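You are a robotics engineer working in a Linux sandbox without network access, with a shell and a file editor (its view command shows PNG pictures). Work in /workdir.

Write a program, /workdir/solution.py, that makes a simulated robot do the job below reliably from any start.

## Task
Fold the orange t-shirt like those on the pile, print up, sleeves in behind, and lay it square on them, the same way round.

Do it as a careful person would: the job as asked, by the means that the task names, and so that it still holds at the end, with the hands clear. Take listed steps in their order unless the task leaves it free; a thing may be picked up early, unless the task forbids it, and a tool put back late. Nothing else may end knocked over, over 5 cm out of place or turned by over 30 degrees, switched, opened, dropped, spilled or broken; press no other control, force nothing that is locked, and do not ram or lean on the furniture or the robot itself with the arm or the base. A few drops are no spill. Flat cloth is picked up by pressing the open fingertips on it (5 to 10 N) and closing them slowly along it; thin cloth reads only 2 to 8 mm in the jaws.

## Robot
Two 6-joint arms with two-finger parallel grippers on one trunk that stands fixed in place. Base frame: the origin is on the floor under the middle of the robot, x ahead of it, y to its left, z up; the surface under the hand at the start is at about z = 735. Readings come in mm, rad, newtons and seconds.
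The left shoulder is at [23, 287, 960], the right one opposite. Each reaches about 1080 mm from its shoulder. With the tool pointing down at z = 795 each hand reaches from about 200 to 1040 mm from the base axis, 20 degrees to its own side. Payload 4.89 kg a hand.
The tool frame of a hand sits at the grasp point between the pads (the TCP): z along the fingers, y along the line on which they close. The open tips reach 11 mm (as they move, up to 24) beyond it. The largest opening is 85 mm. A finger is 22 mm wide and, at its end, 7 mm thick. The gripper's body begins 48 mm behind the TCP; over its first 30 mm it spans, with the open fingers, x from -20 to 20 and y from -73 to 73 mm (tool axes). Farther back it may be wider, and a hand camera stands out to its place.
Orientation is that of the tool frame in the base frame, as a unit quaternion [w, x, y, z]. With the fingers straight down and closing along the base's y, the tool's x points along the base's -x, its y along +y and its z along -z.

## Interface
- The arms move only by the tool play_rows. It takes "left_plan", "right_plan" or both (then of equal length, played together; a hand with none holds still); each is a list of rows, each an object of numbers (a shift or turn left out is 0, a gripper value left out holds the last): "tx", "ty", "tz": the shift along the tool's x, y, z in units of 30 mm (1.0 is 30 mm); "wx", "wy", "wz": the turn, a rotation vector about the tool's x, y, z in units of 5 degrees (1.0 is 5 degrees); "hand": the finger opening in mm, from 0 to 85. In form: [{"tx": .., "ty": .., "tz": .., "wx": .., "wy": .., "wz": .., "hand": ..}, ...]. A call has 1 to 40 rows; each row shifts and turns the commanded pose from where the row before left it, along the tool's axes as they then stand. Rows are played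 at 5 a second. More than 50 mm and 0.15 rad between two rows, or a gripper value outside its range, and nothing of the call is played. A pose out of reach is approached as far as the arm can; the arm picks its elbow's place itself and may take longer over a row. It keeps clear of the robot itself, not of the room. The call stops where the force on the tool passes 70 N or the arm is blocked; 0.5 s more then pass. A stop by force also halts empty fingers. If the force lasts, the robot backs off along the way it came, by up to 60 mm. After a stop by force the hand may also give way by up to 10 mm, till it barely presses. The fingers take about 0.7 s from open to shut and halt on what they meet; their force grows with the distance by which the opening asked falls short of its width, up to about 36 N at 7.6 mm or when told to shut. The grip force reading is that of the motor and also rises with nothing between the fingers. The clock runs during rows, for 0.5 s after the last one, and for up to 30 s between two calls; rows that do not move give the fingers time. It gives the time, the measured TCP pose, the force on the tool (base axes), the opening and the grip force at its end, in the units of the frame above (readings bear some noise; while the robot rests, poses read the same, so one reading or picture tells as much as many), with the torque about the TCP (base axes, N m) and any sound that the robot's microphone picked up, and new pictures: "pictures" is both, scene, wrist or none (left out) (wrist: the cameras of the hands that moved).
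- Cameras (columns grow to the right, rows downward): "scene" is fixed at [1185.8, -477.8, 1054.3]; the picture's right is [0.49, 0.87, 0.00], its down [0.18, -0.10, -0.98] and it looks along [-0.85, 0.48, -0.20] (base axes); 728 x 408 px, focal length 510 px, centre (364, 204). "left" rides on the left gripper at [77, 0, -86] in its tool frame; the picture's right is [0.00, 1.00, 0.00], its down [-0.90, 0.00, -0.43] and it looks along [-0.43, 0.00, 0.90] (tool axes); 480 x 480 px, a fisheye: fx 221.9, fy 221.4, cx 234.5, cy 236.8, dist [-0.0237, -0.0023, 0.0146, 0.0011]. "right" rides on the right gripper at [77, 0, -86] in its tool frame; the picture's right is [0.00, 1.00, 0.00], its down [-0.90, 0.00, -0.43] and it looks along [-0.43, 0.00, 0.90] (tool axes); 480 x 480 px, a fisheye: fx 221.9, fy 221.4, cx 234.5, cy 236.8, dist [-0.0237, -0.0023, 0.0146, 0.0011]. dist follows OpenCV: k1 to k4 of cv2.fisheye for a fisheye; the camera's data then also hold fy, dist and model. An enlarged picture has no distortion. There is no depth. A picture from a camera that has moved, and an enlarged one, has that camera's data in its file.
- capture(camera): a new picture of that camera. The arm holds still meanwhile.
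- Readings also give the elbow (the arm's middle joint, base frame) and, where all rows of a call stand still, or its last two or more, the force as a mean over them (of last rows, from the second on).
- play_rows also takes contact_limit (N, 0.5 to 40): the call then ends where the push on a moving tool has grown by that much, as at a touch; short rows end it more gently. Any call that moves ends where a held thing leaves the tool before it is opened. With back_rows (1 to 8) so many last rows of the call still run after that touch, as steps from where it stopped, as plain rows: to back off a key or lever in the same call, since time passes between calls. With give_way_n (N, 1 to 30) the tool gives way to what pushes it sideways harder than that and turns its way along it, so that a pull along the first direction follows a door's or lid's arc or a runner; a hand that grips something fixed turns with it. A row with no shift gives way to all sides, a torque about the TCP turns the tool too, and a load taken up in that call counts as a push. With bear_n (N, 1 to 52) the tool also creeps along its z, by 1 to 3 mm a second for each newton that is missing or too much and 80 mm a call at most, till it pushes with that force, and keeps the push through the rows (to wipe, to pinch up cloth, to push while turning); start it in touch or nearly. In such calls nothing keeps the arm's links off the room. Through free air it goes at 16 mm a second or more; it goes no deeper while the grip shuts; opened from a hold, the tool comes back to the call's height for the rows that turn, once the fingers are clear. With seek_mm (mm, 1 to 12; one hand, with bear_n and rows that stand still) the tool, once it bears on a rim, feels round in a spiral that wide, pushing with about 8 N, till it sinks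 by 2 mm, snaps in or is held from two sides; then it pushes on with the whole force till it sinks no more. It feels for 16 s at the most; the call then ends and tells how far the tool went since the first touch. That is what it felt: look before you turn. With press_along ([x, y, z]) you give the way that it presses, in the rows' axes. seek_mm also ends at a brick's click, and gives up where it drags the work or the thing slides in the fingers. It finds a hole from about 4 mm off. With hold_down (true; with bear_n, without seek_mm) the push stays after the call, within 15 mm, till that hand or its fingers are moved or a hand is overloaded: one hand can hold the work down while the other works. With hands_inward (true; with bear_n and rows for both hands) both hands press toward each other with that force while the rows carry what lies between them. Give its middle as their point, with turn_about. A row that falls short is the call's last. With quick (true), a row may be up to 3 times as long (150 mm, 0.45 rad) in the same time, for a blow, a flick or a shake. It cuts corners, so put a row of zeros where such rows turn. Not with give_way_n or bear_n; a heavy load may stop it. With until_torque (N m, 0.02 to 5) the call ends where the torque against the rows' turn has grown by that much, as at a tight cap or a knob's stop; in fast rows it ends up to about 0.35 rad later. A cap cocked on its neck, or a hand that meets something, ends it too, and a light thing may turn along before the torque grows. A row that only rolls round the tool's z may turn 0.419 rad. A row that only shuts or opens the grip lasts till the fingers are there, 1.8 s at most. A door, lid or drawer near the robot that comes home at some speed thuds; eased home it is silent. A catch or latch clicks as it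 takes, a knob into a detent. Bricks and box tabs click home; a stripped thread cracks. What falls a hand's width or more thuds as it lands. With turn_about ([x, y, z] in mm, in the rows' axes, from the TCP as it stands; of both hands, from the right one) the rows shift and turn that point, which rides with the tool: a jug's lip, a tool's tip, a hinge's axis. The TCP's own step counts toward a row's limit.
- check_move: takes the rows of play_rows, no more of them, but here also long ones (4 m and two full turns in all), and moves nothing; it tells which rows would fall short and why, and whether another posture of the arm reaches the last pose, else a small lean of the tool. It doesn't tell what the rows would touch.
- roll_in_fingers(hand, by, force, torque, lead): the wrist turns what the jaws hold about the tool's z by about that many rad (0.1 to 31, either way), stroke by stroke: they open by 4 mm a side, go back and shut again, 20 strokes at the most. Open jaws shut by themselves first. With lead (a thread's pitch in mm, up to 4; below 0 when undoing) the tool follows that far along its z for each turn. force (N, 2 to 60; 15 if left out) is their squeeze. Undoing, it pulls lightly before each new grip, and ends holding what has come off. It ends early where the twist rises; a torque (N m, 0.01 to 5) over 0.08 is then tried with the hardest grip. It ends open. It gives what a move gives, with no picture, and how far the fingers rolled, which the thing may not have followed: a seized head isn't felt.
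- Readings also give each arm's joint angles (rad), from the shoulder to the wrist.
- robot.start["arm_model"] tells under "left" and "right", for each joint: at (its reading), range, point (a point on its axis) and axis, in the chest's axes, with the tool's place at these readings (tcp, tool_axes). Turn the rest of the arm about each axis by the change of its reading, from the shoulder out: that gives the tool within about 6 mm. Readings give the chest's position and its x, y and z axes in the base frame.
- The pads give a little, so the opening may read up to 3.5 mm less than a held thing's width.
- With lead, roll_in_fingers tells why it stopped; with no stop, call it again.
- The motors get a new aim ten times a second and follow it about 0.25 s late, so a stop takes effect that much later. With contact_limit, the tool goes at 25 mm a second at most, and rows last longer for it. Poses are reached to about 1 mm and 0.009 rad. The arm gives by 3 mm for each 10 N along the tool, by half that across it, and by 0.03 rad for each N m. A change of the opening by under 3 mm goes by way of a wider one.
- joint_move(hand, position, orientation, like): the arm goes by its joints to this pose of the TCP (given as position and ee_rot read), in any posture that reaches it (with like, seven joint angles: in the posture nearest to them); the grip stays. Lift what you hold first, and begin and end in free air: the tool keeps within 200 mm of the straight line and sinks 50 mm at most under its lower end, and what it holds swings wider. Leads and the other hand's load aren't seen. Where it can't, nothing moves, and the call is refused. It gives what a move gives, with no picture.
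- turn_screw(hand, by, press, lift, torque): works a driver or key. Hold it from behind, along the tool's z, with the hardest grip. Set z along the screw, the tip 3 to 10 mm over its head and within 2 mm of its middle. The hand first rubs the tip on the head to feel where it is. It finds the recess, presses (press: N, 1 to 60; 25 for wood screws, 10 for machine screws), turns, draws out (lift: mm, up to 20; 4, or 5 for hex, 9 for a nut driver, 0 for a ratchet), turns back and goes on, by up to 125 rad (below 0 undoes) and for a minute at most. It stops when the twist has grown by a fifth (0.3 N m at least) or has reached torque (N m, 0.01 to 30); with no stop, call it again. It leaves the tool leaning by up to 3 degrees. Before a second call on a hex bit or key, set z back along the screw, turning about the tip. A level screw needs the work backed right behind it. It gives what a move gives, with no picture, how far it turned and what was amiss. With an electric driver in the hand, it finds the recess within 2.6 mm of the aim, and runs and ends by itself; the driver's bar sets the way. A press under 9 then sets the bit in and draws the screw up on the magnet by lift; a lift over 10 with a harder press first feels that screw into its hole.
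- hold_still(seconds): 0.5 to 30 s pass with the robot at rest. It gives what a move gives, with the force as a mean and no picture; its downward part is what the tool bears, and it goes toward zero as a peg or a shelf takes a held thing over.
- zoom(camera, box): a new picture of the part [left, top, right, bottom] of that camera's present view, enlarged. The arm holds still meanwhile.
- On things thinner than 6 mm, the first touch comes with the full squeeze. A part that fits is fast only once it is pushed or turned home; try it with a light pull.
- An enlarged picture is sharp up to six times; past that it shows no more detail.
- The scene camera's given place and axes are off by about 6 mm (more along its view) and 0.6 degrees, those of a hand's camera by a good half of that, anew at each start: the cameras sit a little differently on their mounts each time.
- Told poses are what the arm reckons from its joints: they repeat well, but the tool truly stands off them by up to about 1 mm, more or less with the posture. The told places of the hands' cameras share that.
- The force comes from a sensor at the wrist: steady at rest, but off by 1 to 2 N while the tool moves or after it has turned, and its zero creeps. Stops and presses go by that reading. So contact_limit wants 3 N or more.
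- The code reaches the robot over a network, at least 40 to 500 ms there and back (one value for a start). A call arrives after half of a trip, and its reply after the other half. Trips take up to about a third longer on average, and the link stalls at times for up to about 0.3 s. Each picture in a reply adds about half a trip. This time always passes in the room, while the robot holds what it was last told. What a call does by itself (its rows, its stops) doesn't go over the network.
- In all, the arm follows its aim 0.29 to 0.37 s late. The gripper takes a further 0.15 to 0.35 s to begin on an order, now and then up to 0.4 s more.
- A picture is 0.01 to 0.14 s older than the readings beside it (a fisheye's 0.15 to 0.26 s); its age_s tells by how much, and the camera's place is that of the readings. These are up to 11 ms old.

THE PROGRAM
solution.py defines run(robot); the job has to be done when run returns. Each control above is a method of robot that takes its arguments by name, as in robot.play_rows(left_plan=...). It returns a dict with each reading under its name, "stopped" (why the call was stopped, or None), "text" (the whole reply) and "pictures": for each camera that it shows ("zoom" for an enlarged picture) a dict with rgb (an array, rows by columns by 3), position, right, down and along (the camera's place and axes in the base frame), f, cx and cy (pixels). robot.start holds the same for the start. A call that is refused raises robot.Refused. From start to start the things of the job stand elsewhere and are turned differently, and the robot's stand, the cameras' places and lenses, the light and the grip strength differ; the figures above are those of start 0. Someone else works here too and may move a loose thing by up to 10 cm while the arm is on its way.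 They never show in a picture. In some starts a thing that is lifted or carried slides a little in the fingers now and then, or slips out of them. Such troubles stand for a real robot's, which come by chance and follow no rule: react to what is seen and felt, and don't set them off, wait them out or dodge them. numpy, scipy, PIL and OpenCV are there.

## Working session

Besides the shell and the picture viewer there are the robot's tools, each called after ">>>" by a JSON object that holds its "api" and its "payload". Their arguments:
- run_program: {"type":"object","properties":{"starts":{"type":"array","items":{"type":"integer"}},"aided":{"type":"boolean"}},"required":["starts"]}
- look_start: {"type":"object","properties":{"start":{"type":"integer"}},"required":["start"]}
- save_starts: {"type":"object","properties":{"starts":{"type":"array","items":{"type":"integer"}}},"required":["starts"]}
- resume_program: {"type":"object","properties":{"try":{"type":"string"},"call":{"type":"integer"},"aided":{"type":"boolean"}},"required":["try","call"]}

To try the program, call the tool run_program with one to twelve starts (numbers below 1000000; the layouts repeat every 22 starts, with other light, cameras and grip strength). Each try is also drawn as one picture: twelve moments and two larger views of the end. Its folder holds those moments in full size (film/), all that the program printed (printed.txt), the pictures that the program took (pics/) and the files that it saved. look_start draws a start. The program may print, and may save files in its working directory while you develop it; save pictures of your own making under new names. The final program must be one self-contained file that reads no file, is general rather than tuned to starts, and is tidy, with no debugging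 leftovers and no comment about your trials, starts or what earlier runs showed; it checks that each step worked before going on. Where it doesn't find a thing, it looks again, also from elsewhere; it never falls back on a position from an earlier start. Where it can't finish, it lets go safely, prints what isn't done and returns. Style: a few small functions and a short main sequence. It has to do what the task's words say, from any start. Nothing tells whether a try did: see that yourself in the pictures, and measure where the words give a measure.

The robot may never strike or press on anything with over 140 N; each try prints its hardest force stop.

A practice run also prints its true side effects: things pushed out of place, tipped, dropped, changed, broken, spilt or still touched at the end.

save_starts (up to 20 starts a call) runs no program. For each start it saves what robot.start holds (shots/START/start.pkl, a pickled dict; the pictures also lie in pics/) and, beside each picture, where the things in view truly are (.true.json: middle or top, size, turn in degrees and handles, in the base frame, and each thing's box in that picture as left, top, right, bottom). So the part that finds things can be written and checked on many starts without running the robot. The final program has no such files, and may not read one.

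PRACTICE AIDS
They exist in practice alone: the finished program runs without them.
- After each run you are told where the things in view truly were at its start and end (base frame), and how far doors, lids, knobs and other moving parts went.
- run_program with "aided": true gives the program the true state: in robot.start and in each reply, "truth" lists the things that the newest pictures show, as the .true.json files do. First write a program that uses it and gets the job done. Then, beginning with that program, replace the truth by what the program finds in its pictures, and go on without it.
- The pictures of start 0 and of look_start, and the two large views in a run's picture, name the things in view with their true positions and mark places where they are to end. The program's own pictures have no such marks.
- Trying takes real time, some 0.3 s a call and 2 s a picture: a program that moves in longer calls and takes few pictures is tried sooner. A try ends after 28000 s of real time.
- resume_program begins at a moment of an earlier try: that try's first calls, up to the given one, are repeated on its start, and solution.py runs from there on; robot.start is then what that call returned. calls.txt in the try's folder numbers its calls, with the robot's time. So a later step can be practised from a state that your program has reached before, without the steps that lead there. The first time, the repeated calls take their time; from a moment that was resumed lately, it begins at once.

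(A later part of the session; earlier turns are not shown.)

```bash
cd /workdir && cat src/e_plan.py src/f_act.py
```

```text
# ---------------------------------------------------------------- planning how the hands go

# A way is a hand's stops, from the pinch to where it has let go.
# A stop is the place of the shut fingertips (x, y, height), the heading of the held edge's outward normal,
# the hand's lean toward that side, and the play that heading and lean are allowed.
Path = namedtuple("Path", "way cost tcps axes balls")

# One way or two that are gone together, what speaks against them, and the pose at which they leave the shirt.
Option = namedtuple("Option", "cost ways outcome")

# How far from the edge the fingers shut, how wide they open for it, and how thick the cloth lies there.
Grip = namedtuple("Grip", "bite opening thickness")
THIN, THICK = Grip(27, 36, 4), Grip(27, 44, 12)

SIDE, TILT, SLANT, SWIVEL = np.array(list(product(
    (1, -1), *(DEG * np.r_[0, steps, -np.array(steps)] for steps in
               ([15, 28, 40, 52, 68, 85], [15, 30, 50, 75], [14, 30, 60]))))).T
TILTED = turn(-(SIDE * TILT)[:, None] * [1, 0, 0]) @ turn(SIDE[:, None] * np.pi / 2 * UP) @ np.diag([1, -1, -1])
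SLANTED = turn(SLANT[:, None] * [0, 1, 0]) @ TILTED
SWIVELLED = turn(SWIVEL[:, None] * UP)


def crowding(gap, least, ample):
    return np.where(gap < least, np.inf, np.clip((ample - gap) / (ample - least), 0, 1)**2)


def postures(room, hand, stop, pinching, other_arm=None):
    """The ways to hold a hand at a stop: their numbers, costs, joint angles, TCPs, axes and balls."""
    yaw, lean, play = stop[3:]
    cost = 0.6 * (SLANT**2 + SWIVEL**2) / play**2 + (1.5 if pinching else 0.02) * TILT**2
    fine = np.hypot(SLANT, SWIVEL) <= play
    picks = np.flatnonzero(fine & (SLANT == 0) & (abs(TILT) < 1) if pinching else fine)
    axes = turn(yaw * UP) @ SWIVELLED[picks] @ turn([0, lean, 0]) @ SLANTED[picks]
    tcps = stop[:3] + TABLE * UP - FINGERTIP * axes[..., 2]
    q = joints_for(hand, tcps, axes)
    fine = in_range(q) & (not pinching or in_range(joints_for(hand, tcps + at(14 * toward(yaw), 10), axes)))
    picks, q = picks[fine], q[fine]
    tcps, axes, balls = arm_at(hand, q)
    cost = cost[picks] + crowding(room.clearance(balls), 6, 30) + 0.4 * crowding(q[:, 2], 0.2, 0.7)
    if pinching:
        cost += 3 * crowding(value_at(room.open, stop[:2] + np.outer([-5, 40], toward(yaw))).min(), -6, 30)
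    if other_arm is None:
        other_arm = arm_at(HANDS[hand == "left"], PARKED)[2]
    best = cost.argsort()[:240]
    cost = cost[best] + crowding(gap_between(balls[best], other_arm), 18, 70)
    return picks[best], cost, q[best], tcps[best], axes[best], balls[best]


def path_for(room, hand, way, beside=None):
    """The easiest chain of postures for one hand along a way, beside the other hand's path; None if there is none."""
    layers, links = [], []
    for i, stop in enumerate(way):
        picks, cost, q, *poses = postures(room, hand, stop, i == 0, beside.balls[i] if beside else None)
        if layers:
            last_picks, last_cost, last_q = layers[-1][:3]
            jumps = abs(q[:, None] - last_q)
            tilts = (TILT[picks, None] - TILT[last_picks]) / stop[5]
            steps = np.where((SIDE[picks, None] == SIDE[last_picks]) & (jumps.max(-1) < 1.2),
                             last_cost + 0.1 * (jumps**2).sum(-1) + 0.6 * tilts**2, np.inf)
            links.append(steps.argmin(1))
            cost = cost + steps.min(1)
        if not np.isfinite(cost).any():
            return None
        layers.append((picks, cost, q, *poses))
    chain = [cost.argmin()]
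    for link in links[::-1]:
        chain.insert(0, link[chain[0]])
    return Path(way, cost.min(), *(np.array([layer[k][i] for layer, i in zip(layers, chain)]) for k in (3, 4, 5)))


def all_clear(room, paths):
    """Whether the arms keep off each other and the room between the stops, too."""
    arms = []
    for hand, path in paths.items():
        stops = np.arange(len(path.way))
        marks = np.linspace(0, stops[-1], 5 * len(stops))
        axes = Slerp(stops, Rotation.from_matrix(path.axes))(marks).as_matrix()
        q = joints_for(hand, np.column_stack([np.interp(marks, stops, column) for column in path.tcps.T]), axes)
        arms.append(arm_at(hand, q)[2])
        if not in_range(q, 0.12).all() or room.clearance(arms[-1]).min() < 0:
            return False
    return len(arms) < 2 or gap_between(*arms).min() > 14


def total(costs):
    """The sum of costs; those after an infinite one are not worked out."""
    result = 0
    for result in accumulate(costs):
        if result == np.inf:
            break
    return result


def strain(room, hands, ways, stops=(0, -2)):
    """How hard it is for the hands to get to where their ways begin and end."""
    return total(postures(room, hand, way[i], i == 0)[1].min(initial=np.inf)
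                 if norm(homeward(hand, way[:, :2])).max() < 1100 else np.inf
                 for i in stops for hand, way in zip(hands, ways))


def effort(room, options, stops=(0, -2)):
    """A quick guess at the cost of the first option that the hands can manage."""
    costs = (option.cost + min(strain(room, hands, option.ways, stops) for hands in permutations(HANDS))
             for option in options)
    return next(filter(np.isfinite, costs), np.inf)


def plans(room, options, enough=12):
    """The first few options that the hands can manage, as (cost, paths, outcome), the easiest first."""
    found = []
    for option in islice(options, 500):
        for hands in permutations(HANDS, len(option.ways)):
            if option.cost == np.inf or strain(room, hands, option.ways) == np.inf:
                continue
            for order in permutations(zip(hands, option.ways)):
                paths, path = {}, None
                for hand, way in order:
                    paths[hand] = path = path_for(room, hand, way, path) if all(paths.values()) else None
                if path and all_clear(room, paths):
                    found.append((option.cost + sum(path.cost for path in paths.values()), paths, option.outcome))
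        if len(found) >= enough:
            break
    return sorted(found, key=first)


def first(items):
    return items[0]


def sites(room, left_half, jobs, margin, spacing=40):
    """Poses at which a shape lies on open table, with their costs, the most promising first.

    Each job lists the points that one hand is going to have to reach, and those for the other hand.
    """
    footprint = np.concatenate([trace([point, point * [1, -1]], 70) for point in trace(left_half, 45)])
    spots = GROUND[::8, ::8][room.open[::8, ::8] > 0]
    poses, costs = [], []
    for angle in np.arange(0, 360, 6) * DEG:
        points = spots[:, None, None, None] + placed(jobs, np.r_[0, 0, angle])
        far = [crowding(1070 - norm(homeward(hand, points)).max(-1), 0, 300) for hand in HANDS]
        cost = (far[0] + far[1][..., ::-1]).min(-1).sum(-1)
        near = spots[cost < np.inf]
        spare = value_at(room.open, near[:, None] + placed(footprint, np.r_[0, 0, angle])).min(-1)
        costs.append(3 * crowding(spare, margin, margin + 60) + 2 * cost[cost < np.inf])
        poses.append(at(near, angle))
    poses, costs = np.concatenate(poses), np.concatenate(costs)
    while costs.min(initial=np.inf) < np.inf:
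        pose = poses[costs.argmin()]
        yield costs.min(), pose
        costs[np.maximum(norm(poses[:, :2] - pose[:2]), 200 * abs(wrap(poses[:, 2] - pose[2]))) < spacing] = np.inf


# ---------------------------------------------------------------- ways for the cloth

# A hold is where the fingertips shut on the cloth (x, y) and the heading of the outward normal of the edge there.

def within(pose, x, y=0.0, turned=0.0):
    """A pose that is given in another's frame."""
    return np.r_[placed([x, y], pose), pose[2] + turned]


def pinch_at(hold):
    return np.array([[*hold[:2], 0, hold[2], 0, 0.55]])


def way_through(hold, stops):
    """The way from a pinch through these stops; at its end the open hand slips off to the side to which it leans."""
    last = np.array(stops[-1])
    return np.array([*pinch_at(hold), *stops,
                     last + np.r_[30 * np.sign(last[4]) * toward(last[3]), 25, 0, 0, 0.6]])


def folding(hold, crease, height, lean, play, pull=0):
    """The way that turns cloth over a crease, which heads for the hold; the shirt may first be pulled that way."""
    x, y = relative(hold[:2], crease)
    skew = wrap(hold[2] - crease[2])
    stops = [[*placed([x + share * pull, y], crease), 60, hold[2], 0, play] for share in (0.2, 1) if pull]
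    for share in np.linspace(0, 1, 7)[1:]:
        cos, sin = toward(share * np.pi)
        stops.append([*placed([0.9 * pull + x * cos, y], crease), 0.8 * x * sin + height * share,
                      crease[2] + skew * cos, -lean * share, play])
    return way_through(hold, stops)


def laying(holds, source, goal, flip, descent, widen=1.0):
    """The ways that hang the cloth from the holds and trail it down, so that the frame source comes to lie at goal.

    Both frames lie between the hands and head away from the cloth.
    descent lists how far before the goal and how high the hands go, with their lean and play.
    """
    sense = -1 if flip else 1
    top = within(goal, -descent[0][0])[:2]
    rise, play = descent[0][1], descent[0][3]
    risen = source[:2] + min(0.4, 0.4 * rise / (norm(top - source[:2]) + 1)) * (top - source[:2])
    shortest = wrap(goal[2] + np.pi * flip - source[2])
    for spin in [shortest] + [shortest - 2 * np.pi * np.sign(shortest)] * int(abs(shortest) > 2.4):
        course = [(np.r_[(source[:2] + risen) / 2, source[2]], 0.28 * rise, 0, 0.7 * play),
                  (np.r_[risen, source[2]], 0.7 * rise, 0, play)]
        for share in np.linspace(0, 1, int(max(abs(spin) / 0.6, norm(top - risen) / 220)) + 2)[1:]:
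            course.append((np.r_[risen + share * (top - risen), source[2] + share * spin], rise + 35,
                           share * descent[0][2], play))
        course += [(np.r_[within(goal, -before)[:2], source[2] + spin], *rest) for before, *rest in descent]
        yield [way_through(hold, [[*placed(relative(hold[:2], source) * widen, pose), height,
                                   hold[2] + pose[2] - source[2], sense * lean, loose]
                                  for pose, height, lean, loose in course]) for hold in holds]


def trailing(drop, play):
    """The descent that lays cloth out which hangs so far down."""
    return [(drop + 35, drop, 0, play), (drop / 2 + 15, drop / 2, 0.2, play), (22, 50, 0.4, play), (0, 15, 0.4, play)]


def between(left, right):
    """The frame midway between two holds."""
    return np.r_[(left + right)[:2] / 2, heading(left - right) - np.pi / 2]


# ---------------------------------------------------------------- looking

SURVEY = np.array([[-0.9, 0.05, 1.05, 1.1, 1.571, 0], [-0.35, 0.55, 0.6, 1.0, 1.571, 0],
                   [0.2, 0.0, 1.1, 1.1, 1.571, 0], [-0.2, -0.35, 1.4, 1.15, 1.571, 0]])


def view(arms, spot, height):
    """A picture of a spot on the table, from as nearly above it as a camera gets."""
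    for back, hand in product(range(0, 900, 40), sorted(HANDS, key=lambda hand: norm(homeward(hand, spot)))):
        home = unit(homeward(hand, spot))
        x, z = unit(at(height * home, -back)), unit(at(-back * home, -height))
        axes = np.column_stack([x, np.cross(z, x), z])
        q = joints_for(hand, at(spot + back * home, TABLE + height) - axes @ CAMERA, axes)
        if in_range(q):
            arms.travel({hand: q})
            arms.set_fingers(HANDS, 85)
            return arms.picture(hand)
    raise Setback("no camera gets there")


def survey(arms):
    """Look over the whole table and find the pile."""
    pictures = []
    for q in SURVEY:
        arms.travel(dict.fromkeys(HANDS, q))
        pictures += [arms.picture(hand) for hand in HANDS]
    room = arms.room = Room(pictures)
    if not room.cloth.any():
        raise Setback("no shirts in sight")
    middle = GROUND[room.cloth].mean(0)
    cloth, ink = cloth_in(min(pictures, key=lambda picture: norm(picture["position"][:2] - middle)), 34)
    look_at_pile(arms, find_pile(cloth & (depth_in(room.cloth) > -40), ink)[0][:2])


def look_at_pile(arms, spot):
    for height in (370, 480):
        cloth, ink = cloth_in(view(arms, spot, height), 34)
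        pose, misfit = find_pile(cloth & (norm(GROUND - spot) < 300), ink)
        spot = pose[:2]
        if misfit < 6:
            return arms.room.set_pile(pose)
    raise Setback("the pile is not to be made out")


def look_at_shirt(arms, pose, height=520, thickness=8):
    """The shirt, which is expected at about this pose."""
    room, spot = arms.room, pose[:2]
    for _ in range(3):
        picture = view(arms, spot, height)
        cloth, ink = cloth_in(picture, thickness)
        over_pile = GROUND + (picture["position"][:2] - GROUND) * PILE_HEIGHT / height
        cloth &= (np.minimum(room.off_pile, value_at(room.off_pile, over_pile)) > 3) & (room.free > -40)
        cloth = largest(ndimage.binary_opening(cloth, iterations=3))
        if cloth.sum() * CELL**2 < 9000:
            spot, height = room.pile[:2], 600
            continue
        seen = colours_at(picture, at(GROUND, TABLE + thickness)).any(0)
        if seen[ndimage.binary_dilation(cloth, iterations=2)].all():
            break
        spot, height = np.array(cv2.minEnclosingCircle(np.float32(GROUND[cloth]))[0]), height + 40
    if cloth.sum() * CELL**2 < 2000:
        raise Setback("the shirt is not in sight")
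    return Shirt(pose, depth_in(cloth), (ink & cloth).sum() * CELL**2 > 400)


# ---------------------------------------------------------------- handling the cloth

PRESS = 7.0


def drift(picture, cloth, spot, thickness):
    """How far the cloth's edge near a spot lies from where the map has it."""
    near = GROUND[norm(GROUND - spot) < 55]
    colours = colours_at(picture, at(near[None], TABLE + thickness))[:, 0]
    orange, table = is_orange(colours), is_table(colours)
    shifts = np.mgrid[-24:25:2, -24:25:2].reshape(2, -1).T
    expected = value_at(np.float32(cloth), near - shifts[:, None])
    misfit = (expected * table + (1 - expected) * orange).mean(1) + 0.002 * norm(shifts)
    if misfit.min() > 0.25:
        raise Miss("the shirt is no longer where it was")
    return shifts[misfit.argmin()]


def pinch(arms, paths, cloth, grip):
    """Press the open fingertips down astride the edge and close them; the inner one keeps its place on the cloth."""
    follow = grip.opening / 2 - 4
    arms.travel({hand: joints_for(hand, path.tcps[0] + 55 * UP, path.axes[0]) for hand, path in paths.items()})
    arms.set_fingers(paths, 85)
    landing, outward = {}, {}
    for hand, path in paths.items():
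        stop, axes = path.way[0], path.axes[0]
        outward[hand] = at(unit(axes[:2, 1] * dot(axes[:2, 1], toward(stop[3]))), 0)
        off = drift(arms.picture(hand), cloth, stop[:2] + grip.bite * toward(stop[3]), grip.thickness)
        landing[hand] = path.tcps[0] + at(off, 11 * abs(axes[2, 0])) + follow * outward[hand]
    rest = {hand: arms.push(hand) for hand in paths}
    arms.shift({hand: landing[hand] + 22 * UP - arms.pose(hand)[0] for hand in paths}, speed=60, opening=grip.opening)
    arms.shift(dict.fromkeys(paths, (0.75 * grip.thickness - 25) * UP), contact_limit=12)
    for _ in range(12):
        pushes = {hand: arms.push(hand) - rest[hand] for hand in paths}
        if all(abs(push - PRESS) < 3 for push in pushes.values()):
            break
        arms.shift({hand: 0.4 * (push - PRESS) * UP for hand, push in pushes.items()})
    rows = {}
    for hand in paths:
        here, axes = arms.pose(hand)
        shut = here - follow * outward[hand]
        rows[hand] = rows_along((here, axes), [shut, shut, shut + 10 * UP], [axes] * 3, [5, 3, 1])
        for row, width in zip(rows[hand], np.linspace(0.8 * grip.opening, 0, 5)):
            row["hand"] = float(width)
    arms.play(rows)
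    if not all(map(arms.holds, paths)):
        raise Miss("the fingers caught no cloth")


def lead(arms, paths, speed):
    """Take the hands along their paths, going on from the next stop where an arm falls short; tell if they arrived."""
    stop = 1
    for _ in range(3):
        if arms.move({hand: (path.tcps[stop:-1], path.axes[stop:-1]) for hand, path in paths.items()}, speed=speed):
            return True
        gaps = sum(norm(path.tcps[stop:-1] - arms.pose(hand)[0]) for hand, path in paths.items())
        if arms.state["stopped"] or gaps.argmin() == len(gaps) - 1:
            return gaps[-1] < 40
        stop += 1 + gaps.argmin()
    return False


def perform(arms, shirt, choices, grip=THIN, speed=220):
    """Pinch the shirt, lead it along the easiest of the plans and let go; tell where it should now lie."""
    if not choices:
        raise Setback("the hands can't get there")
    _, paths, outcome = choices[2 * arms.misses % len(choices)]
    try:
        pinch(arms, paths, shirt.depth > 0, grip)
        if not lead(arms, paths, speed) or not all(map(arms.holds, paths)):
            raise Setback("the shirt slipped or the hands were stopped")
        arms.set_fingers(paths, 38)
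        arms.move({hand: (path.tcps[-1:], path.axes[-1:]) for hand, path in paths.items()})
    except Setback:
        set_down(arms, paths)
        raise
    return outcome


def set_down(arms, hands):
    """Lower whatever is still held between the hands, and let go."""
    middle = np.mean([arms.pose(hand)[0] for hand in hands], 0)
    holding = {hand: arms.pose(hand)[0] for hand in hands if arms.holds(hand) and middle[2] > TABLE + 150}
    if holding:
        arms.shift({hand: at((middle - here)[:2] * 0.4, TABLE + 130 - here[2]) for hand, here in holding.items()})
    arms.set_fingers(hands, 50)
```

```bash
cd /workdir && cat src/g_shirt.py src/h_spread.py src/i_fold.py src/j_steps.py
```

```text
# ---------------------------------------------------------------- the shirt

# Left halves of outlines, from the neck round to the middle of the lower edge; x points to the collar.
FLAT = np.array([[228, 0], [230, 35], [238, 57], [230, 70], [198, 170], [130, 285], [46, 230], [70, 178],
                 [-238, 165], [-238, 0]], float)
STRIP = np.array([*FLAT[:4], [219, 102], [-238, 90], [-238, 0]])
PACK = np.array([*STRIP[:5], [0, 96], [0, 0]]) - [119, 0]
DIAGONAL = 570.0


def outline(left_half, right_half=None):
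    return trace(np.concatenate([left_half, (left_half if right_half is None else right_half)[::-1] * [1, -1]]))


BODY = outline(FLAT)[abs(outline(FLAT)[:, 1]) < 176]


class Shirt(namedtuple("Shirt", "pose depth printed", defaults=(None, False))):
    """The shirt's pose, a map of how deep each spot lies in it, and whether its print shows; or a pose to come."""

    def points(self):
        return GROUND[self.depth > 0]

    def hold(self, x, y, normal, grip=THIN):
        """The hold on the edge that runs near a point of the shirt, with the outward normal in degrees."""
        spot, steps = within(self.pose, x, y, normal * DEG), np.arange(-70, 51)
        if self.depth is None:
            return within(spot, -grip.bite)
        inside = value_at(self.depth, spot[:2] + np.outer(steps, toward(spot[2]))) > 0
        if not inside.any():
            raise Setback("an edge of the shirt is missing")
        return within(spot, steps[inside].max() - grip.bite)

    def ends(self, origin):
        """Holds at the outermost points, the farthest from origin first."""
        points, holds = self.points(), []
        hull = cv2.convexHull(np.float32(points))[:, 0]
        for point in hull[np.argsort(-norm(hull - origin[:2]))]:
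            hold = within(np.r_[point, heading(point - points[norm(points - point) < 60].mean(0))], -THIN.bite)
            if all(norm(hold[:2] - other[:2]) > 45 for other in holds):
                holds.append(hold)
        return holds

    def misfits(self, line):
        return abs(value_at(self.depth, placed(line, self.pose)))

    def misfit(self, line):
        return np.minimum(self.misfits(line), 30).mean()

    def fitted(self, line, guesses=()):
        """The shirt with the pose, near its present one or a guess, at which this line follows its edge best."""
        guesses = [self.pose, *self.pose + at(70 * toward(np.arange(6) * np.pi / 3), 0), *guesses]
        return min((self._replace(pose=refine(line, self.depth, pose)) for pose in guesses),
                   key=lambda fit: fit.misfit(line))


def find_shoulders(shirt):
    """The shirt with its true pose if its whole body shows, or its shoulders and one sleeve; else None."""
    fit = shirt.fitted(BODY)
    if fit.misfit(BODY) < 8 and fit.misfit(BODY[BODY[:, 0] > 190]) < 15:
        return fit
    tips = cv2.approxPolyDP(cv2.convexHull(np.float32(shirt.points())), 12, True)[:, 0]
    fits = []
    for side in (1, -1):
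        line = trace(np.concatenate([FLAT[7::-1], FLAT[:5] * [1, -1]]) * [1, side])
        guesses = [within(np.r_[tip, between(*[tip, other][::side])[2]], *FLAT[5] * [-1, -side])
                   for tip, other in permutations(tips, 2) if norm(tip - other) > 420]
        fit = shirt.fitted(line, guesses)
        fits.append((fit.misfit(line), fit))
    misfit, fit = min(fits, key=first)
    return fit if misfit < 7.5 and value_at(fit.depth, placed([120, 0], fit.pose)) > 85 else None


# ---------------------------------------------------------------- ways to spread the shirt out

HOLD = [160, 10]


def trails(room, ends):
    """Hang the shirt from one of these ends and trail it out, where the two hands can get at both its tips."""
    tips = np.array([[0, 0, 0], [2 * THIN.bite - DIAGONAL, 0, np.pi]])
    cone = [[50, 20], [-225, 95], [-455, 130], [-535, 80]]
    places = ((effort(room, [Option(cost, [pinch_at(within(site, *tip)) for tip in tips], site)], [0]), site)
              for cost, site in sites(room, cone, [tips[:, None, :2]], 0))
    places = list(islice((place for place in places if place[0] < np.inf), 30))
    for (rank, end), (cost, site) in product(enumerate(ends), places):
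        ways = next(laying([end], end, site, np.cos(site[2] - end[2]) < 0, trailing(DIAGONAL - 25, 1.6)))
        yield Option(cost + 3 * rank, ways, within(site, -240))


def stretches(room, ends):
    """Hang the shirt between two ends and lay it out."""
    span = norm((ends[0] - ends[1])[:2])
    widen = np.clip(510 / span, 1, 1.04)
    shape = [[15, widen * span / 2 + 40], [-100, 250], [-235, 190], [-375, 150]]
    for cost, site in sites(room, shape, [[[[-60, 240]], [[-350, -80]]], [[[-60, -240]], [[-350, 80]]]], -10):
        for holds in (ends, ends[::-1]):
            ways = next(laying(holds, between(*holds), site, False, trailing(360, 1.3), widen))
            yield Option(cost, ways, within(site, -150))


def spreads(shirt, places, flip):
    """Hang the shirt from its shoulders and lay it flat at one of these places."""
    holds, flat = ([s.hold(230 - 0.32 * (HOLD[0] - 70), side * HOLD[0], side * 25) for side in (1, -1)] for s in (shirt, Shirt(np.zeros(3))))
    widen = np.clip((2 * flat[0][1] + HOLD[1]) / norm((holds[0] - holds[1])[:2]), 1, 1.09)
    for cost, site in places:
        for ways in laying(holds, between(*holds), within(site, flat[0][0]), flip, trailing(430, 1.3), widen):
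            yield Option(cost, ways, site)


def folding_places(room):
    """Poses of the flat shirt at which the hands can make all its folds, with their costs."""
    def costs(shirt):
        yield effort(room, side_folds(shirt, -1))
        yield effort(room, side_folds(shirt, 1))
        yield effort(room, half_folds(room, shirt))
        yield effort(room, spreads(shirt, [(0, shirt.pose)], False), [-2])
        yield min(effort(room, spreads(shirt, [(0, shirt.pose)], False), [0]), 5)

    side = np.array([[[90, 228], [90, -8]], [[-155, 141], [-155, 40]]])
    jobs = [side, side * [1, -1], [[[180, 150]] * 2, [[180, -150]] * 2], [[[-211, 66], [-20, 66]], [[-211, -66], [-20, -66]]]]
    places = []
    for cost, site in islice(sites(room, [*FLAT[:6], [15, 245], *FLAT[7:]], jobs, -25, 20), 300):
        places.append((cost + total(costs(Shirt(site))), site))
    return sorted((place for place in places if place[0] < np.inf), key=first)[:60]


def sideways_spreads(room, shirt):
    """Lay the shirt where the hands can change sleeves, and so get it print down to where it can be folded."""
    def finish(site, flip):
        return min(map(first, plans(room, spreads(Shirt(site), room.places[:6], flip), 1)), default=np.inf)

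    for cost, site in sites(room, FLAT[[2, 4, 5, 7, 8]] * 0.9, [[[[180, 150]], [[180, -150]]]], -60):
        for flip in (False, True):
            for option in spreads(shirt, [(cost, site)] * int(abs(np.cos(site[2])) < 0.6), flip):
                if effort(room, spreads(Shirt(site), [(0, site)], False)) < np.inf and plans(room, [option], 1):
                    yield option._replace(cost=cost + finish(site, shirt.printed != flip))


# ---------------------------------------------------------------- ways to fold the shirt

CREASE = np.array([[219.0, 112.0], [-238.0, 85.0]])


def side_folds(shirt, side):
    """Turn one side of the shirt, with its sleeve, over onto its back."""
    crease = between(*placed(CREASE * [1, side], shirt.pose)[::-side])
    for (x, y), low in product(((101, 266), (80, 252)), (-216, -185, -155, -125)):
        ways = [folding(shirt.hold(x, y * side, 105 * side), crease, 26, 0.85, 1.4),
                folding(shirt.hold(low, 168 * side, 90 * side), crease, 18, 0.65, 0.9)]
        yield Option((101 - x) / 10 + (low + 216) / 20, ways, shirt.pose)


def half_folds(room, shirt):
    """Turn the hem up behind the collar."""
    holds = [shirt.hold(-238, y, 180, THICK) for y in (66, -66)]
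    hem = relative(between(*holds)[:2], shirt.pose)[0] - THICK.bite
    crease = within(shirt.pose, (hem + 218) / 2, 0, np.pi)
    for pull in (0, 70, 110, 150, 195, 245):
        pack = within(shirt.pose, 112 - pull)
        cost = pull / 100 + 5 * crowding(value_at(room.open, placed(outline(PACK), pack)).min(), -40, 50)
        yield Option(cost, [folding(hold, crease, 34, 0.6, 1.3, pull) for hold in holds], pack)


def fold_edge(pack):
    return [pack.hold(PACK[-1, 0], y, 180, THICK) for y in (68, -68)]


def carries(room, pack):
    """Hang the pack from its fold and lay it on the pile the other side up."""
    holds = fold_edge(pack)
    drop, level = PACK[2, 0] - PACK[-1, 0] - THICK.bite, PILE_HEIGHT
    source = np.r_[between(*holds)[:2], pack.pose[2] + np.pi]
    goal = within(room.pile, PACK[-1, 0] + THICK.bite, 0, np.pi)
    for short in (12, 24, 36, 48):
        descent = [(drop - 15 - short, level + drop + 12, 0.35, 1), (drop - 35 - short, level + drop - 20, 0.45, 1),
                   (0.4 * drop, level + 0.58 * drop, 0.6, 0.8), (0, level + 22, 0.7, 0.8)]
        for ways in laying(holds, source, goal, True, descent):
            yield Option(short / 4, ways, room.pile)


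def turns(room, pack):
    """Drag the pack round to where it can be taken up for the pile."""
    holds = fold_edge(pack)
    for cost, site in sites(room, PACK, [[[[-92, 68]], [[-92, -68]]]], 10):
        spin = wrap(site[2] - pack.pose[2])
        if abs(spin) > 2.2 or abs(wrap(site[2] - room.pile[2])) < 0.7:
            continue
        site = np.r_[site[:2], pack.pose[2] + spin]
        poses = [*np.linspace(pack.pose, within(site, 50), 6), site]
        if min(value_at(room.open, placed(outline(PACK), pose)).min() for pose in poses[2:]) > 0:
            ways = [way_through(hold, [[*placed(relative(hold[:2], pack.pose), pose), 24, pose[2] + np.pi, 0.5, 1]
                                       for pose in poses]) for hold in holds]
            if effort(room, [Option(0, ways, site)]) < np.inf:
                for then in plans(room, carries(room, Shirt(site)), 1)[:1]:
                    yield Option(cost + abs(spin) + then[0], ways, site)


# ---------------------------------------------------------------- the steps of the job

def persist(step, arms, *arguments):
    """Carry out a step; where the hands miss the shirt, look again and have another go."""
    for arms.misses in range(4):
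        try:
            return step(arms, *arguments)
        except Miss as miss:
            print("Looking again:", miss)
    raise Setback("the hands keep missing the shirt")


def recognise(arms, pose, line, thickness, tolerance):
    """The shirt, which the step before should have left with this outline."""
    shirt = look_at_shirt(arms, pose, 460, thickness).fitted(line)
    if np.percentile(shirt.misfits(line), 90) > tolerance:
        raise Setback("the shirt doesn't lie as it should")
    return shirt


def ready_to_fold(room, shirt):
    if shirt.printed or np.percentile(shirt.misfits(BODY), 95) > 16 or shirt.misfits(outline(FLAT)).max() > 70:
        return False
    return all(plans(room, folds, 1) for folds in (side_folds(shirt, 1), side_folds(shirt, -1), half_folds(room, shirt)))


def unfold(arms, pose, done):
    """Do what brings the shirt nearer to lying flat, given what has been done; tell its pose and what that was."""
    room, shirt = arms.room, look_at_shirt(arms, pose, 500, 5)
    known = done[-1:] != ["trail"] and find_shoulders(shirt)
    if known and ready_to_fold(room, known):
        return known.pose, None
    if known and done[-3:] != ["spread"] * 3:
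        choices = plans(room, spreads(known, room.places, known.printed))
        choices = choices or plans(room, sideways_spreads(room, known), 6)
        if choices:
            return perform(arms, known, choices), "spread"
    ends = shirt.ends(shirt.points().mean(0))
    if done[-1:] == ["trail"]:
        ends.sort(key=lambda end: -dot(end[:2], toward(pose[2])))
    if done[-1:] == ["trail"] or (shirt.depth.max() > 156 and done[-2:] != ["stretch"] * 2):
        for near in ends[:1 if done[-1:] == ["trail"] else 3]:
            far = shirt.ends(near)[0]
            choices = plans(room, stretches(room, [near, far])) if norm((far - near)[:2]) > 440 else []
            if choices:
                return perform(arms, shirt, choices), "stretch"
        ends = shirt.ends(ends[0])
    return perform(arms, shirt, plans(room, trails(room, ends))), "trail"


def lay_flat(arms, pose):
    """Get the shirt lying flat and print down where the hands can fold it."""
    done = []
    while len(done) < 20:
        pose, deed = persist(unfold, arms, pose, done)
        if not deed:
            return pose
        done.append(deed)
    raise Setback("the shirt won't lie flat")


def fold_side(arms, pose, line, side):
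    shirt = recognise(arms, pose, line, 6, 30)
    return perform(arms, shirt, plans(arms.room, side_folds(shirt, side)))


def fold_in_half(arms, pose):
    shirt = recognise(arms, pose, outline(STRIP), 10, 25)
    return perform(arms, shirt, plans(arms.room, half_folds(arms.room, shirt)), THICK)


def deliver(arms, pose):
    """Carry the pack to the pile, after turning it round if need be."""
    room, pack = arms.room, recognise(arms, pose, outline(PACK), 15, 25)
    choices = plans(room, carries(room, pack)) or plans(room, turns(room, pack))
    return perform(arms, pack, choices, THICK, 150)


def fold_and_stack(arms, pose):
    pose = lay_flat(arms, pose)
    pose = persist(fold_side, arms, pose, outline(FLAT), 1)
    pose = persist(fold_side, arms, pose, outline(STRIP, FLAT), -1)
    pose = persist(fold_in_half, arms, pose)
    for _ in range(3):
        look_at_pile(arms, arms.room.pile[:2])
        pose = persist(deliver, arms, pose)
        if pose is arms.room.pile:
            return


def run(robot):
    arms = Arms(robot)
    survey(arms)
    room = arms.room
    room.places = folding_places(room)
    pose = at(GROUND[room.cloth & (room.off_pile > 20)].mean(0), 0)
    for _ in range(5):
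        try:
            fold_and_stack(arms, pose)
            break
        except Setback as setback:
            print("Starting over:", setback)
            pose = room.places[0][1]
```

```bash
cd /workdir; cat dev/debug.py dev/e.py dev/x.py dev/looks.py dev/load.py dev/mk.sh dev/sub.py; ls runs | tail -20
```

```text
# ---- dev hooks
import sys, pickle, time, traceback
PICS=globals().get('PICS');VERBOSE=globals().get('VERBOSE');_T0=time.time();_S={'n':0,'truth':None}
def L(*a):
    with open('log.txt','a') as f: print(*a,file=f)
def _r(x): return np.round(np.asarray(x,float)).astype(int).tolist()
def _wrapf(name,after=None,before=None):
    f=globals()[name]
    def g(*a,**k):
        if before: before(*a,**k)
        try: r=f(*a,**k)
        except Setback as e:
            if not getattr(e,'seen',0): L('  SETBACK in',name,':',e);e.seen=1
            raise
        if after: after(r,*a,**k)
        return r
    globals()[name]=g
_play=Arms.play
def _p(self,rows,**o):
    if PICS and any(self.holds(h) or 30<self.state[h+'_width']<40 and self.pose(h)[0][2]>765 for h in rows): o['pictures']=PICS
    ok=_play(self,rows,**o);s=self.state
    if not ok and 'contact_limit' not in o: L('  ! play',s['stopped'],[l for l in s['text'].split('\n') if 'reach' in l],[(_r(s[h+'_position']),s[h+'_joint angles'],s[h+'_width']) for h in rows])
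    for l in s['text'].split('\n'):
        if 'sound' in l: L('  ! ',l)
    if VERBOSE: L('     .',round(s['time'],1),len(next(iter(rows.values()))),o,[(round((self.pose(h)[0]+24*self.pose(h)[1][:,2])[2]-TABLE),_r(s[h+'_ft_force']),s[h+'_width']) for h in rows],(s['stopped'] or '')[:60])
    return ok
Arms.play=_p
_move=Arms.move
def _m(self,paths,**k):
    ok=_move(self,paths,**k)
    for h,(t,a) in paths.items():
        if ok and norm(self.pose(h)[0]-t[-1])>7: L('   off',h,self.state['time'],_r(self.pose(h)[0]-t[-1]))
    return ok
Arms.move=_m
def _pic(self,hand):
    r=self.robot.capture(camera=hand);_S['pic']=r['pictures'][hand]
    _S['truth']=next((t for t in r.get('truth') or [] if t['name']=='orange t-shirt'),None)
    return _S['pic']
Arms.picture=_pic
def _f3(s): return _r([s[0],s[1],wrap(s[2])/DEG])
def _look(r,arms,*a,**k):
    _S['n']+=1;t=_S['truth'];n=f"{int(arms.state['time']):04d}"
    ink=cloth_in(_S['pic'],8)[1]&(r.depth>0)
    _S['look']=(f'look{n}.pkl',dict(pic=_S['pic'],cloth=np.packbits(r.depth>0),ink=np.packbits(ink),truth=t,pile=arms.room.pile,pose=r.pose));_save()
    L(f"look{n} real={time.time()-_T0:.0f} area={(r.depth>0).sum()*CELL**2/1e3:.0f} ink={ink.sum()}",t and (t['lies_open'],t['top_z']))
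    if time.time()-_T0>globals().get('LIMIT',3000): raise RuntimeError('time')
def _save(**k): _S['look'][1].update(k);pickle.dump(_S['look'][1],open(_S['look'][0],'wb'))
_wrapf('look_at_shirt',_look)
_fit=Shirt.fitted
def _fitted(self,line,*g):
    r=_fit(self,line,*g);m=r.misfits(line)
    if r.misfit(line)>9 and sys._getframe(1).f_code.co_name=='find_shoulders': return r
    L('   fit',_f3(r.pose),'mean/90/95/max',_r([r.misfit(line),*np.percentile(m,[90,95,100])]),_r(r.misfits(outline(FLAT)).max()) if line is BODY else '');_save(line=placed(line,r.pose));return r
Shirt.fitted=_fitted
def _perf(arms,shirt,ch,*a,**k):
    import sys
    if not ch: return
    _save(ways={h:p.way for h,p in ch[0][1].items()})
    L(f"  {sys._getframe(2).f_code.co_name} t={arms.state['time']:.0f} cpu={time.process_time():.0f} cost={ch[0][0]:.1f} to {_f3(ch[0][2])}",*[f"{h[0]}{_r(p.way[0,:2])} tilt {_r(np.arccos(-p.axes[[0,-2],2,2].clip(-1,1))/DEG)}" for h,p in ch[0][1].items()])
_wrapf('drift',lambda r,*a:norm(r)>7 and L('   drift',r))
_wrapf('pinch',lambda r,arms,paths,*a:L('   pinched',[arms.state[h+'_width'] for h in paths]))
_wrapf('perform',None,_perf)
for _n in ('recognise','lay_flat','fold_and_stack'): _wrapf(_n)
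_wrapf('look_at_pile',lambda r,arms,*a:L('pile',_f3(arms.room.pile)))
def side_view(arms,spot,name):
    hand=min(HANDS,key=lambda h:abs(norm(homeward(h,spot))-850));home=unit(homeward(hand,spot));back,height=260,200
    x,z=unit(at(height*home,-back)),unit(at(-back*home,-height));axes=np.column_stack([x,np.cross(z,x),z])@turn([0,.25,0])
    arms.travel({hand:joints_for(hand,at(spot+back*home,TABLE+height)-axes@CAMERA,axes)})
    cv2.imwrite(f'side_{name}.png',arms.robot.zoom(camera=hand,box=[115,100,355,270])['pictures']['zoom']['rgb'][...,::-1])
_run=run
def run(robot):
    try: _run(robot)
    except Exception: L(traceback.format_exc())
    L(f'end real={time.time()-_T0:.0f}')
_fs=fold_and_stack
def fold_and_stack(arms,pose):
    CREASE[1,1]=(95,85,75)[int(abs(arms.room.pile[1])//7)%3];STRIP[5,1]=CREASE[1,1]-3;L('CREASE',CREASE[:,1])
    pickle.dump(dict(table=np.packbits(arms.room.table>0),free=np.packbits(arms.room.free>0),heights=arms.room.heights,pile=arms.room.pile,places=arms.room.places),open('room.pkl','wb'))
    _fs(arms,pose);pile_pic(arms)
_un=unfold
def unfold(arms,pose,done):
    HOLD[0]=(140,160,178)[(int(arms.room.pile[0]//9)+done.count('spread'))%3];L('HOLD',HOLD[0]) if done[-1:] in (['spread'],['stretch']) else 0
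    return _un(arms,pose,done)
LIMIT=1500
def pile_pic(arms):
    room=arms.room
    pic=view(arms,room.pile[:2],400);P=placed(np.moveaxis(np.mgrid[200:-200:-1,200:-200:-1],0,-1),room.pile)
    im=np.uint8(np.moveaxis(colours_at(pic,at(P,TABLE+55)),0,-1))[...,::-1].copy();cv2.rectangle(im,(93,78),(307,322),(255,255,0));cv2.imwrite('side_top.png',im);L(_S['truth'])
    pickle.dump(dict(pic=pic,pile=room.pile,truth=_S['truth']),open('final.pkl','wb'))
    side_view(arms,room.pile[:2],'z')
exec(open('/workdir/dev/load.py').read())
def rdirs(run): return sorted(glob.glob(f'/workdir/runs/{run}_start*'),key=lambda d:int(d.split('start')[1]))
def load(f):
    d=pickle.load(open(f,'rb'))
    for k in('cloth','ink'): d[k]=np.unpackbits(d[k])[:GROUND[...,0].size].reshape(GROUND.shape[:2])>0
    return d
def tile(f,size=260,span=700,z=8,draw=None):
    d=load(f);c=np.array(cv2.minEnclosingCircle(np.float32(GROUND[d['cloth']]))[0]);k=span/size
    P=c-k*(np.moveaxis(np.mgrid[:size,:size],0,-1)-size/2)
    im=np.uint8(np.moveaxis(colours_at(d['pic'],at(P,TABLE+z)),0,-1))[...,::-1].copy()
    px=lambda p:tuple(int(v) for v in ((c-np.asarray(p)[:2])/k+size/2)[::-1])
    if d['truth']:
        for t,p in zip('hhssn',d['truth']['own_corners']+[d['truth']['neck']]): cv2.putText(im,t,tuple(np.add(px(p),[-4,4]).tolist()),0,.45,(255,255,0))
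    if 'line' in d:
        for p in d['line']: cv2.circle(im,px(p),0,(255,255,255))
    for w in d.get('ways',{}).values(): cv2.line(im,px(w[0]),px(w[0,:2]+27*toward(w[0,3])),(255,0,0),2)
    if draw: draw(im,px,d)
    cv2.putText(im,f.split('start')[1].replace('/look',' ')[:-4],(2,12),0,.45,(0,255,255));return im
if __name__=='__main__':
    run,sl,cols,size=sys.argv[1:5];sl=slice(*[int(x) if x else None for x in sl.split(':')]);span=int(sys.argv[5]) if len(sys.argv)>5 else 700
    grid([tile(f,int(size),span) for D in rdirs(run) if len(sys.argv)<7 or D.split('start')[1] in sys.argv[6:] for f in sorted(glob.glob(D+'/look*.pkl'))[sl]],int(cols))
import pickle,glob,time,sys
for _f in sorted(glob.glob('/workdir/src/*.py')): exec(compile(open(_f).read(),_f,'exec'))
exec(open('/workdir/dev/truths.py').read())
def views(s): return pickle.load(open(glob.glob(f'/workdir/runs/02[12]_start{s}/views.pkl')[0],'rb'))
def true_pile(s):
    T=np.array(PILES[s%22],float);T[2]=(T[2]+90)*DEG;return T
def grid(ims,n,out='/workdir/v/a.png'):
    ims=list(ims)+[ims[0]*0]*(-len(ims)%n);cv2.imwrite(out,np.vstack([np.hstack(ims[i:i+n]) for i in range(0,len(ims),n)]))
def rooms():
    R=pickle.load(open('/workdir/dev/rooms.pkl','rb'));o={}
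    for s in R: o[s]=Room.__new__(Room);o[s].__dict__=R[s]
    return o
def why(room,hand,way):
    print(hand,[int(np.isfinite(postures(room,hand,s,i==0)[1]).sum()) for i,s in enumerate(way)],path_for(room,hand,way) is not None)
def explain(room,gen,n=1):
    for o in islice(gen,n):
        for w in o.ways:
            print('    way',w[0,:2].round(),'->',w[-2,:2].round(),'open',value_at(room.open, w[0, :2] + np.outer([-5, 40], toward(w[0, 3]))).min().round())
            for h in HANDS: print('      ',end='');why(room,h,w)
        print('   =',o.cost,[round(p[0],1) for p in plans(room,[o])])
f3=lambda s:np.r_[s[:2],wrap(s[2])/DEG].round().astype(int).tolist()
P3=lambda x,y,a:np.array([x,y,a*DEG])
cd /workdir; cat src/*.py dev/x.py dev/e.py dev/debug.py > solution.py; python3 -m pyflakes solution.py 2>/dev/null | grep -v redefinition | head; date
def sub(f,*prs):
    s=open('/workdir/'+f).read()
    for a,b in zip(prs[::2],prs[1::2]):
        assert a in s,(f,a)
        s=s.replace(a,b)
    open('/workdir/'+f,'w').write(s)
def cut(f,a,b,new=''):
    f='/workdir/'+f;s=open(f).read();i=s.index(a);j=s.index(b,i) if b else len(s);open(f,'w').write(s[:i]+new+s[j:])
039_start15
039_start18
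039_start2
039_start21
039_start4
039_start6
039_start7
039_start8
040_start0
040_start1
040_start12
040_start13
040_start16
040_start20
040_start3
040_start4
040_start5
040_start7
040_start8
040_start9
```

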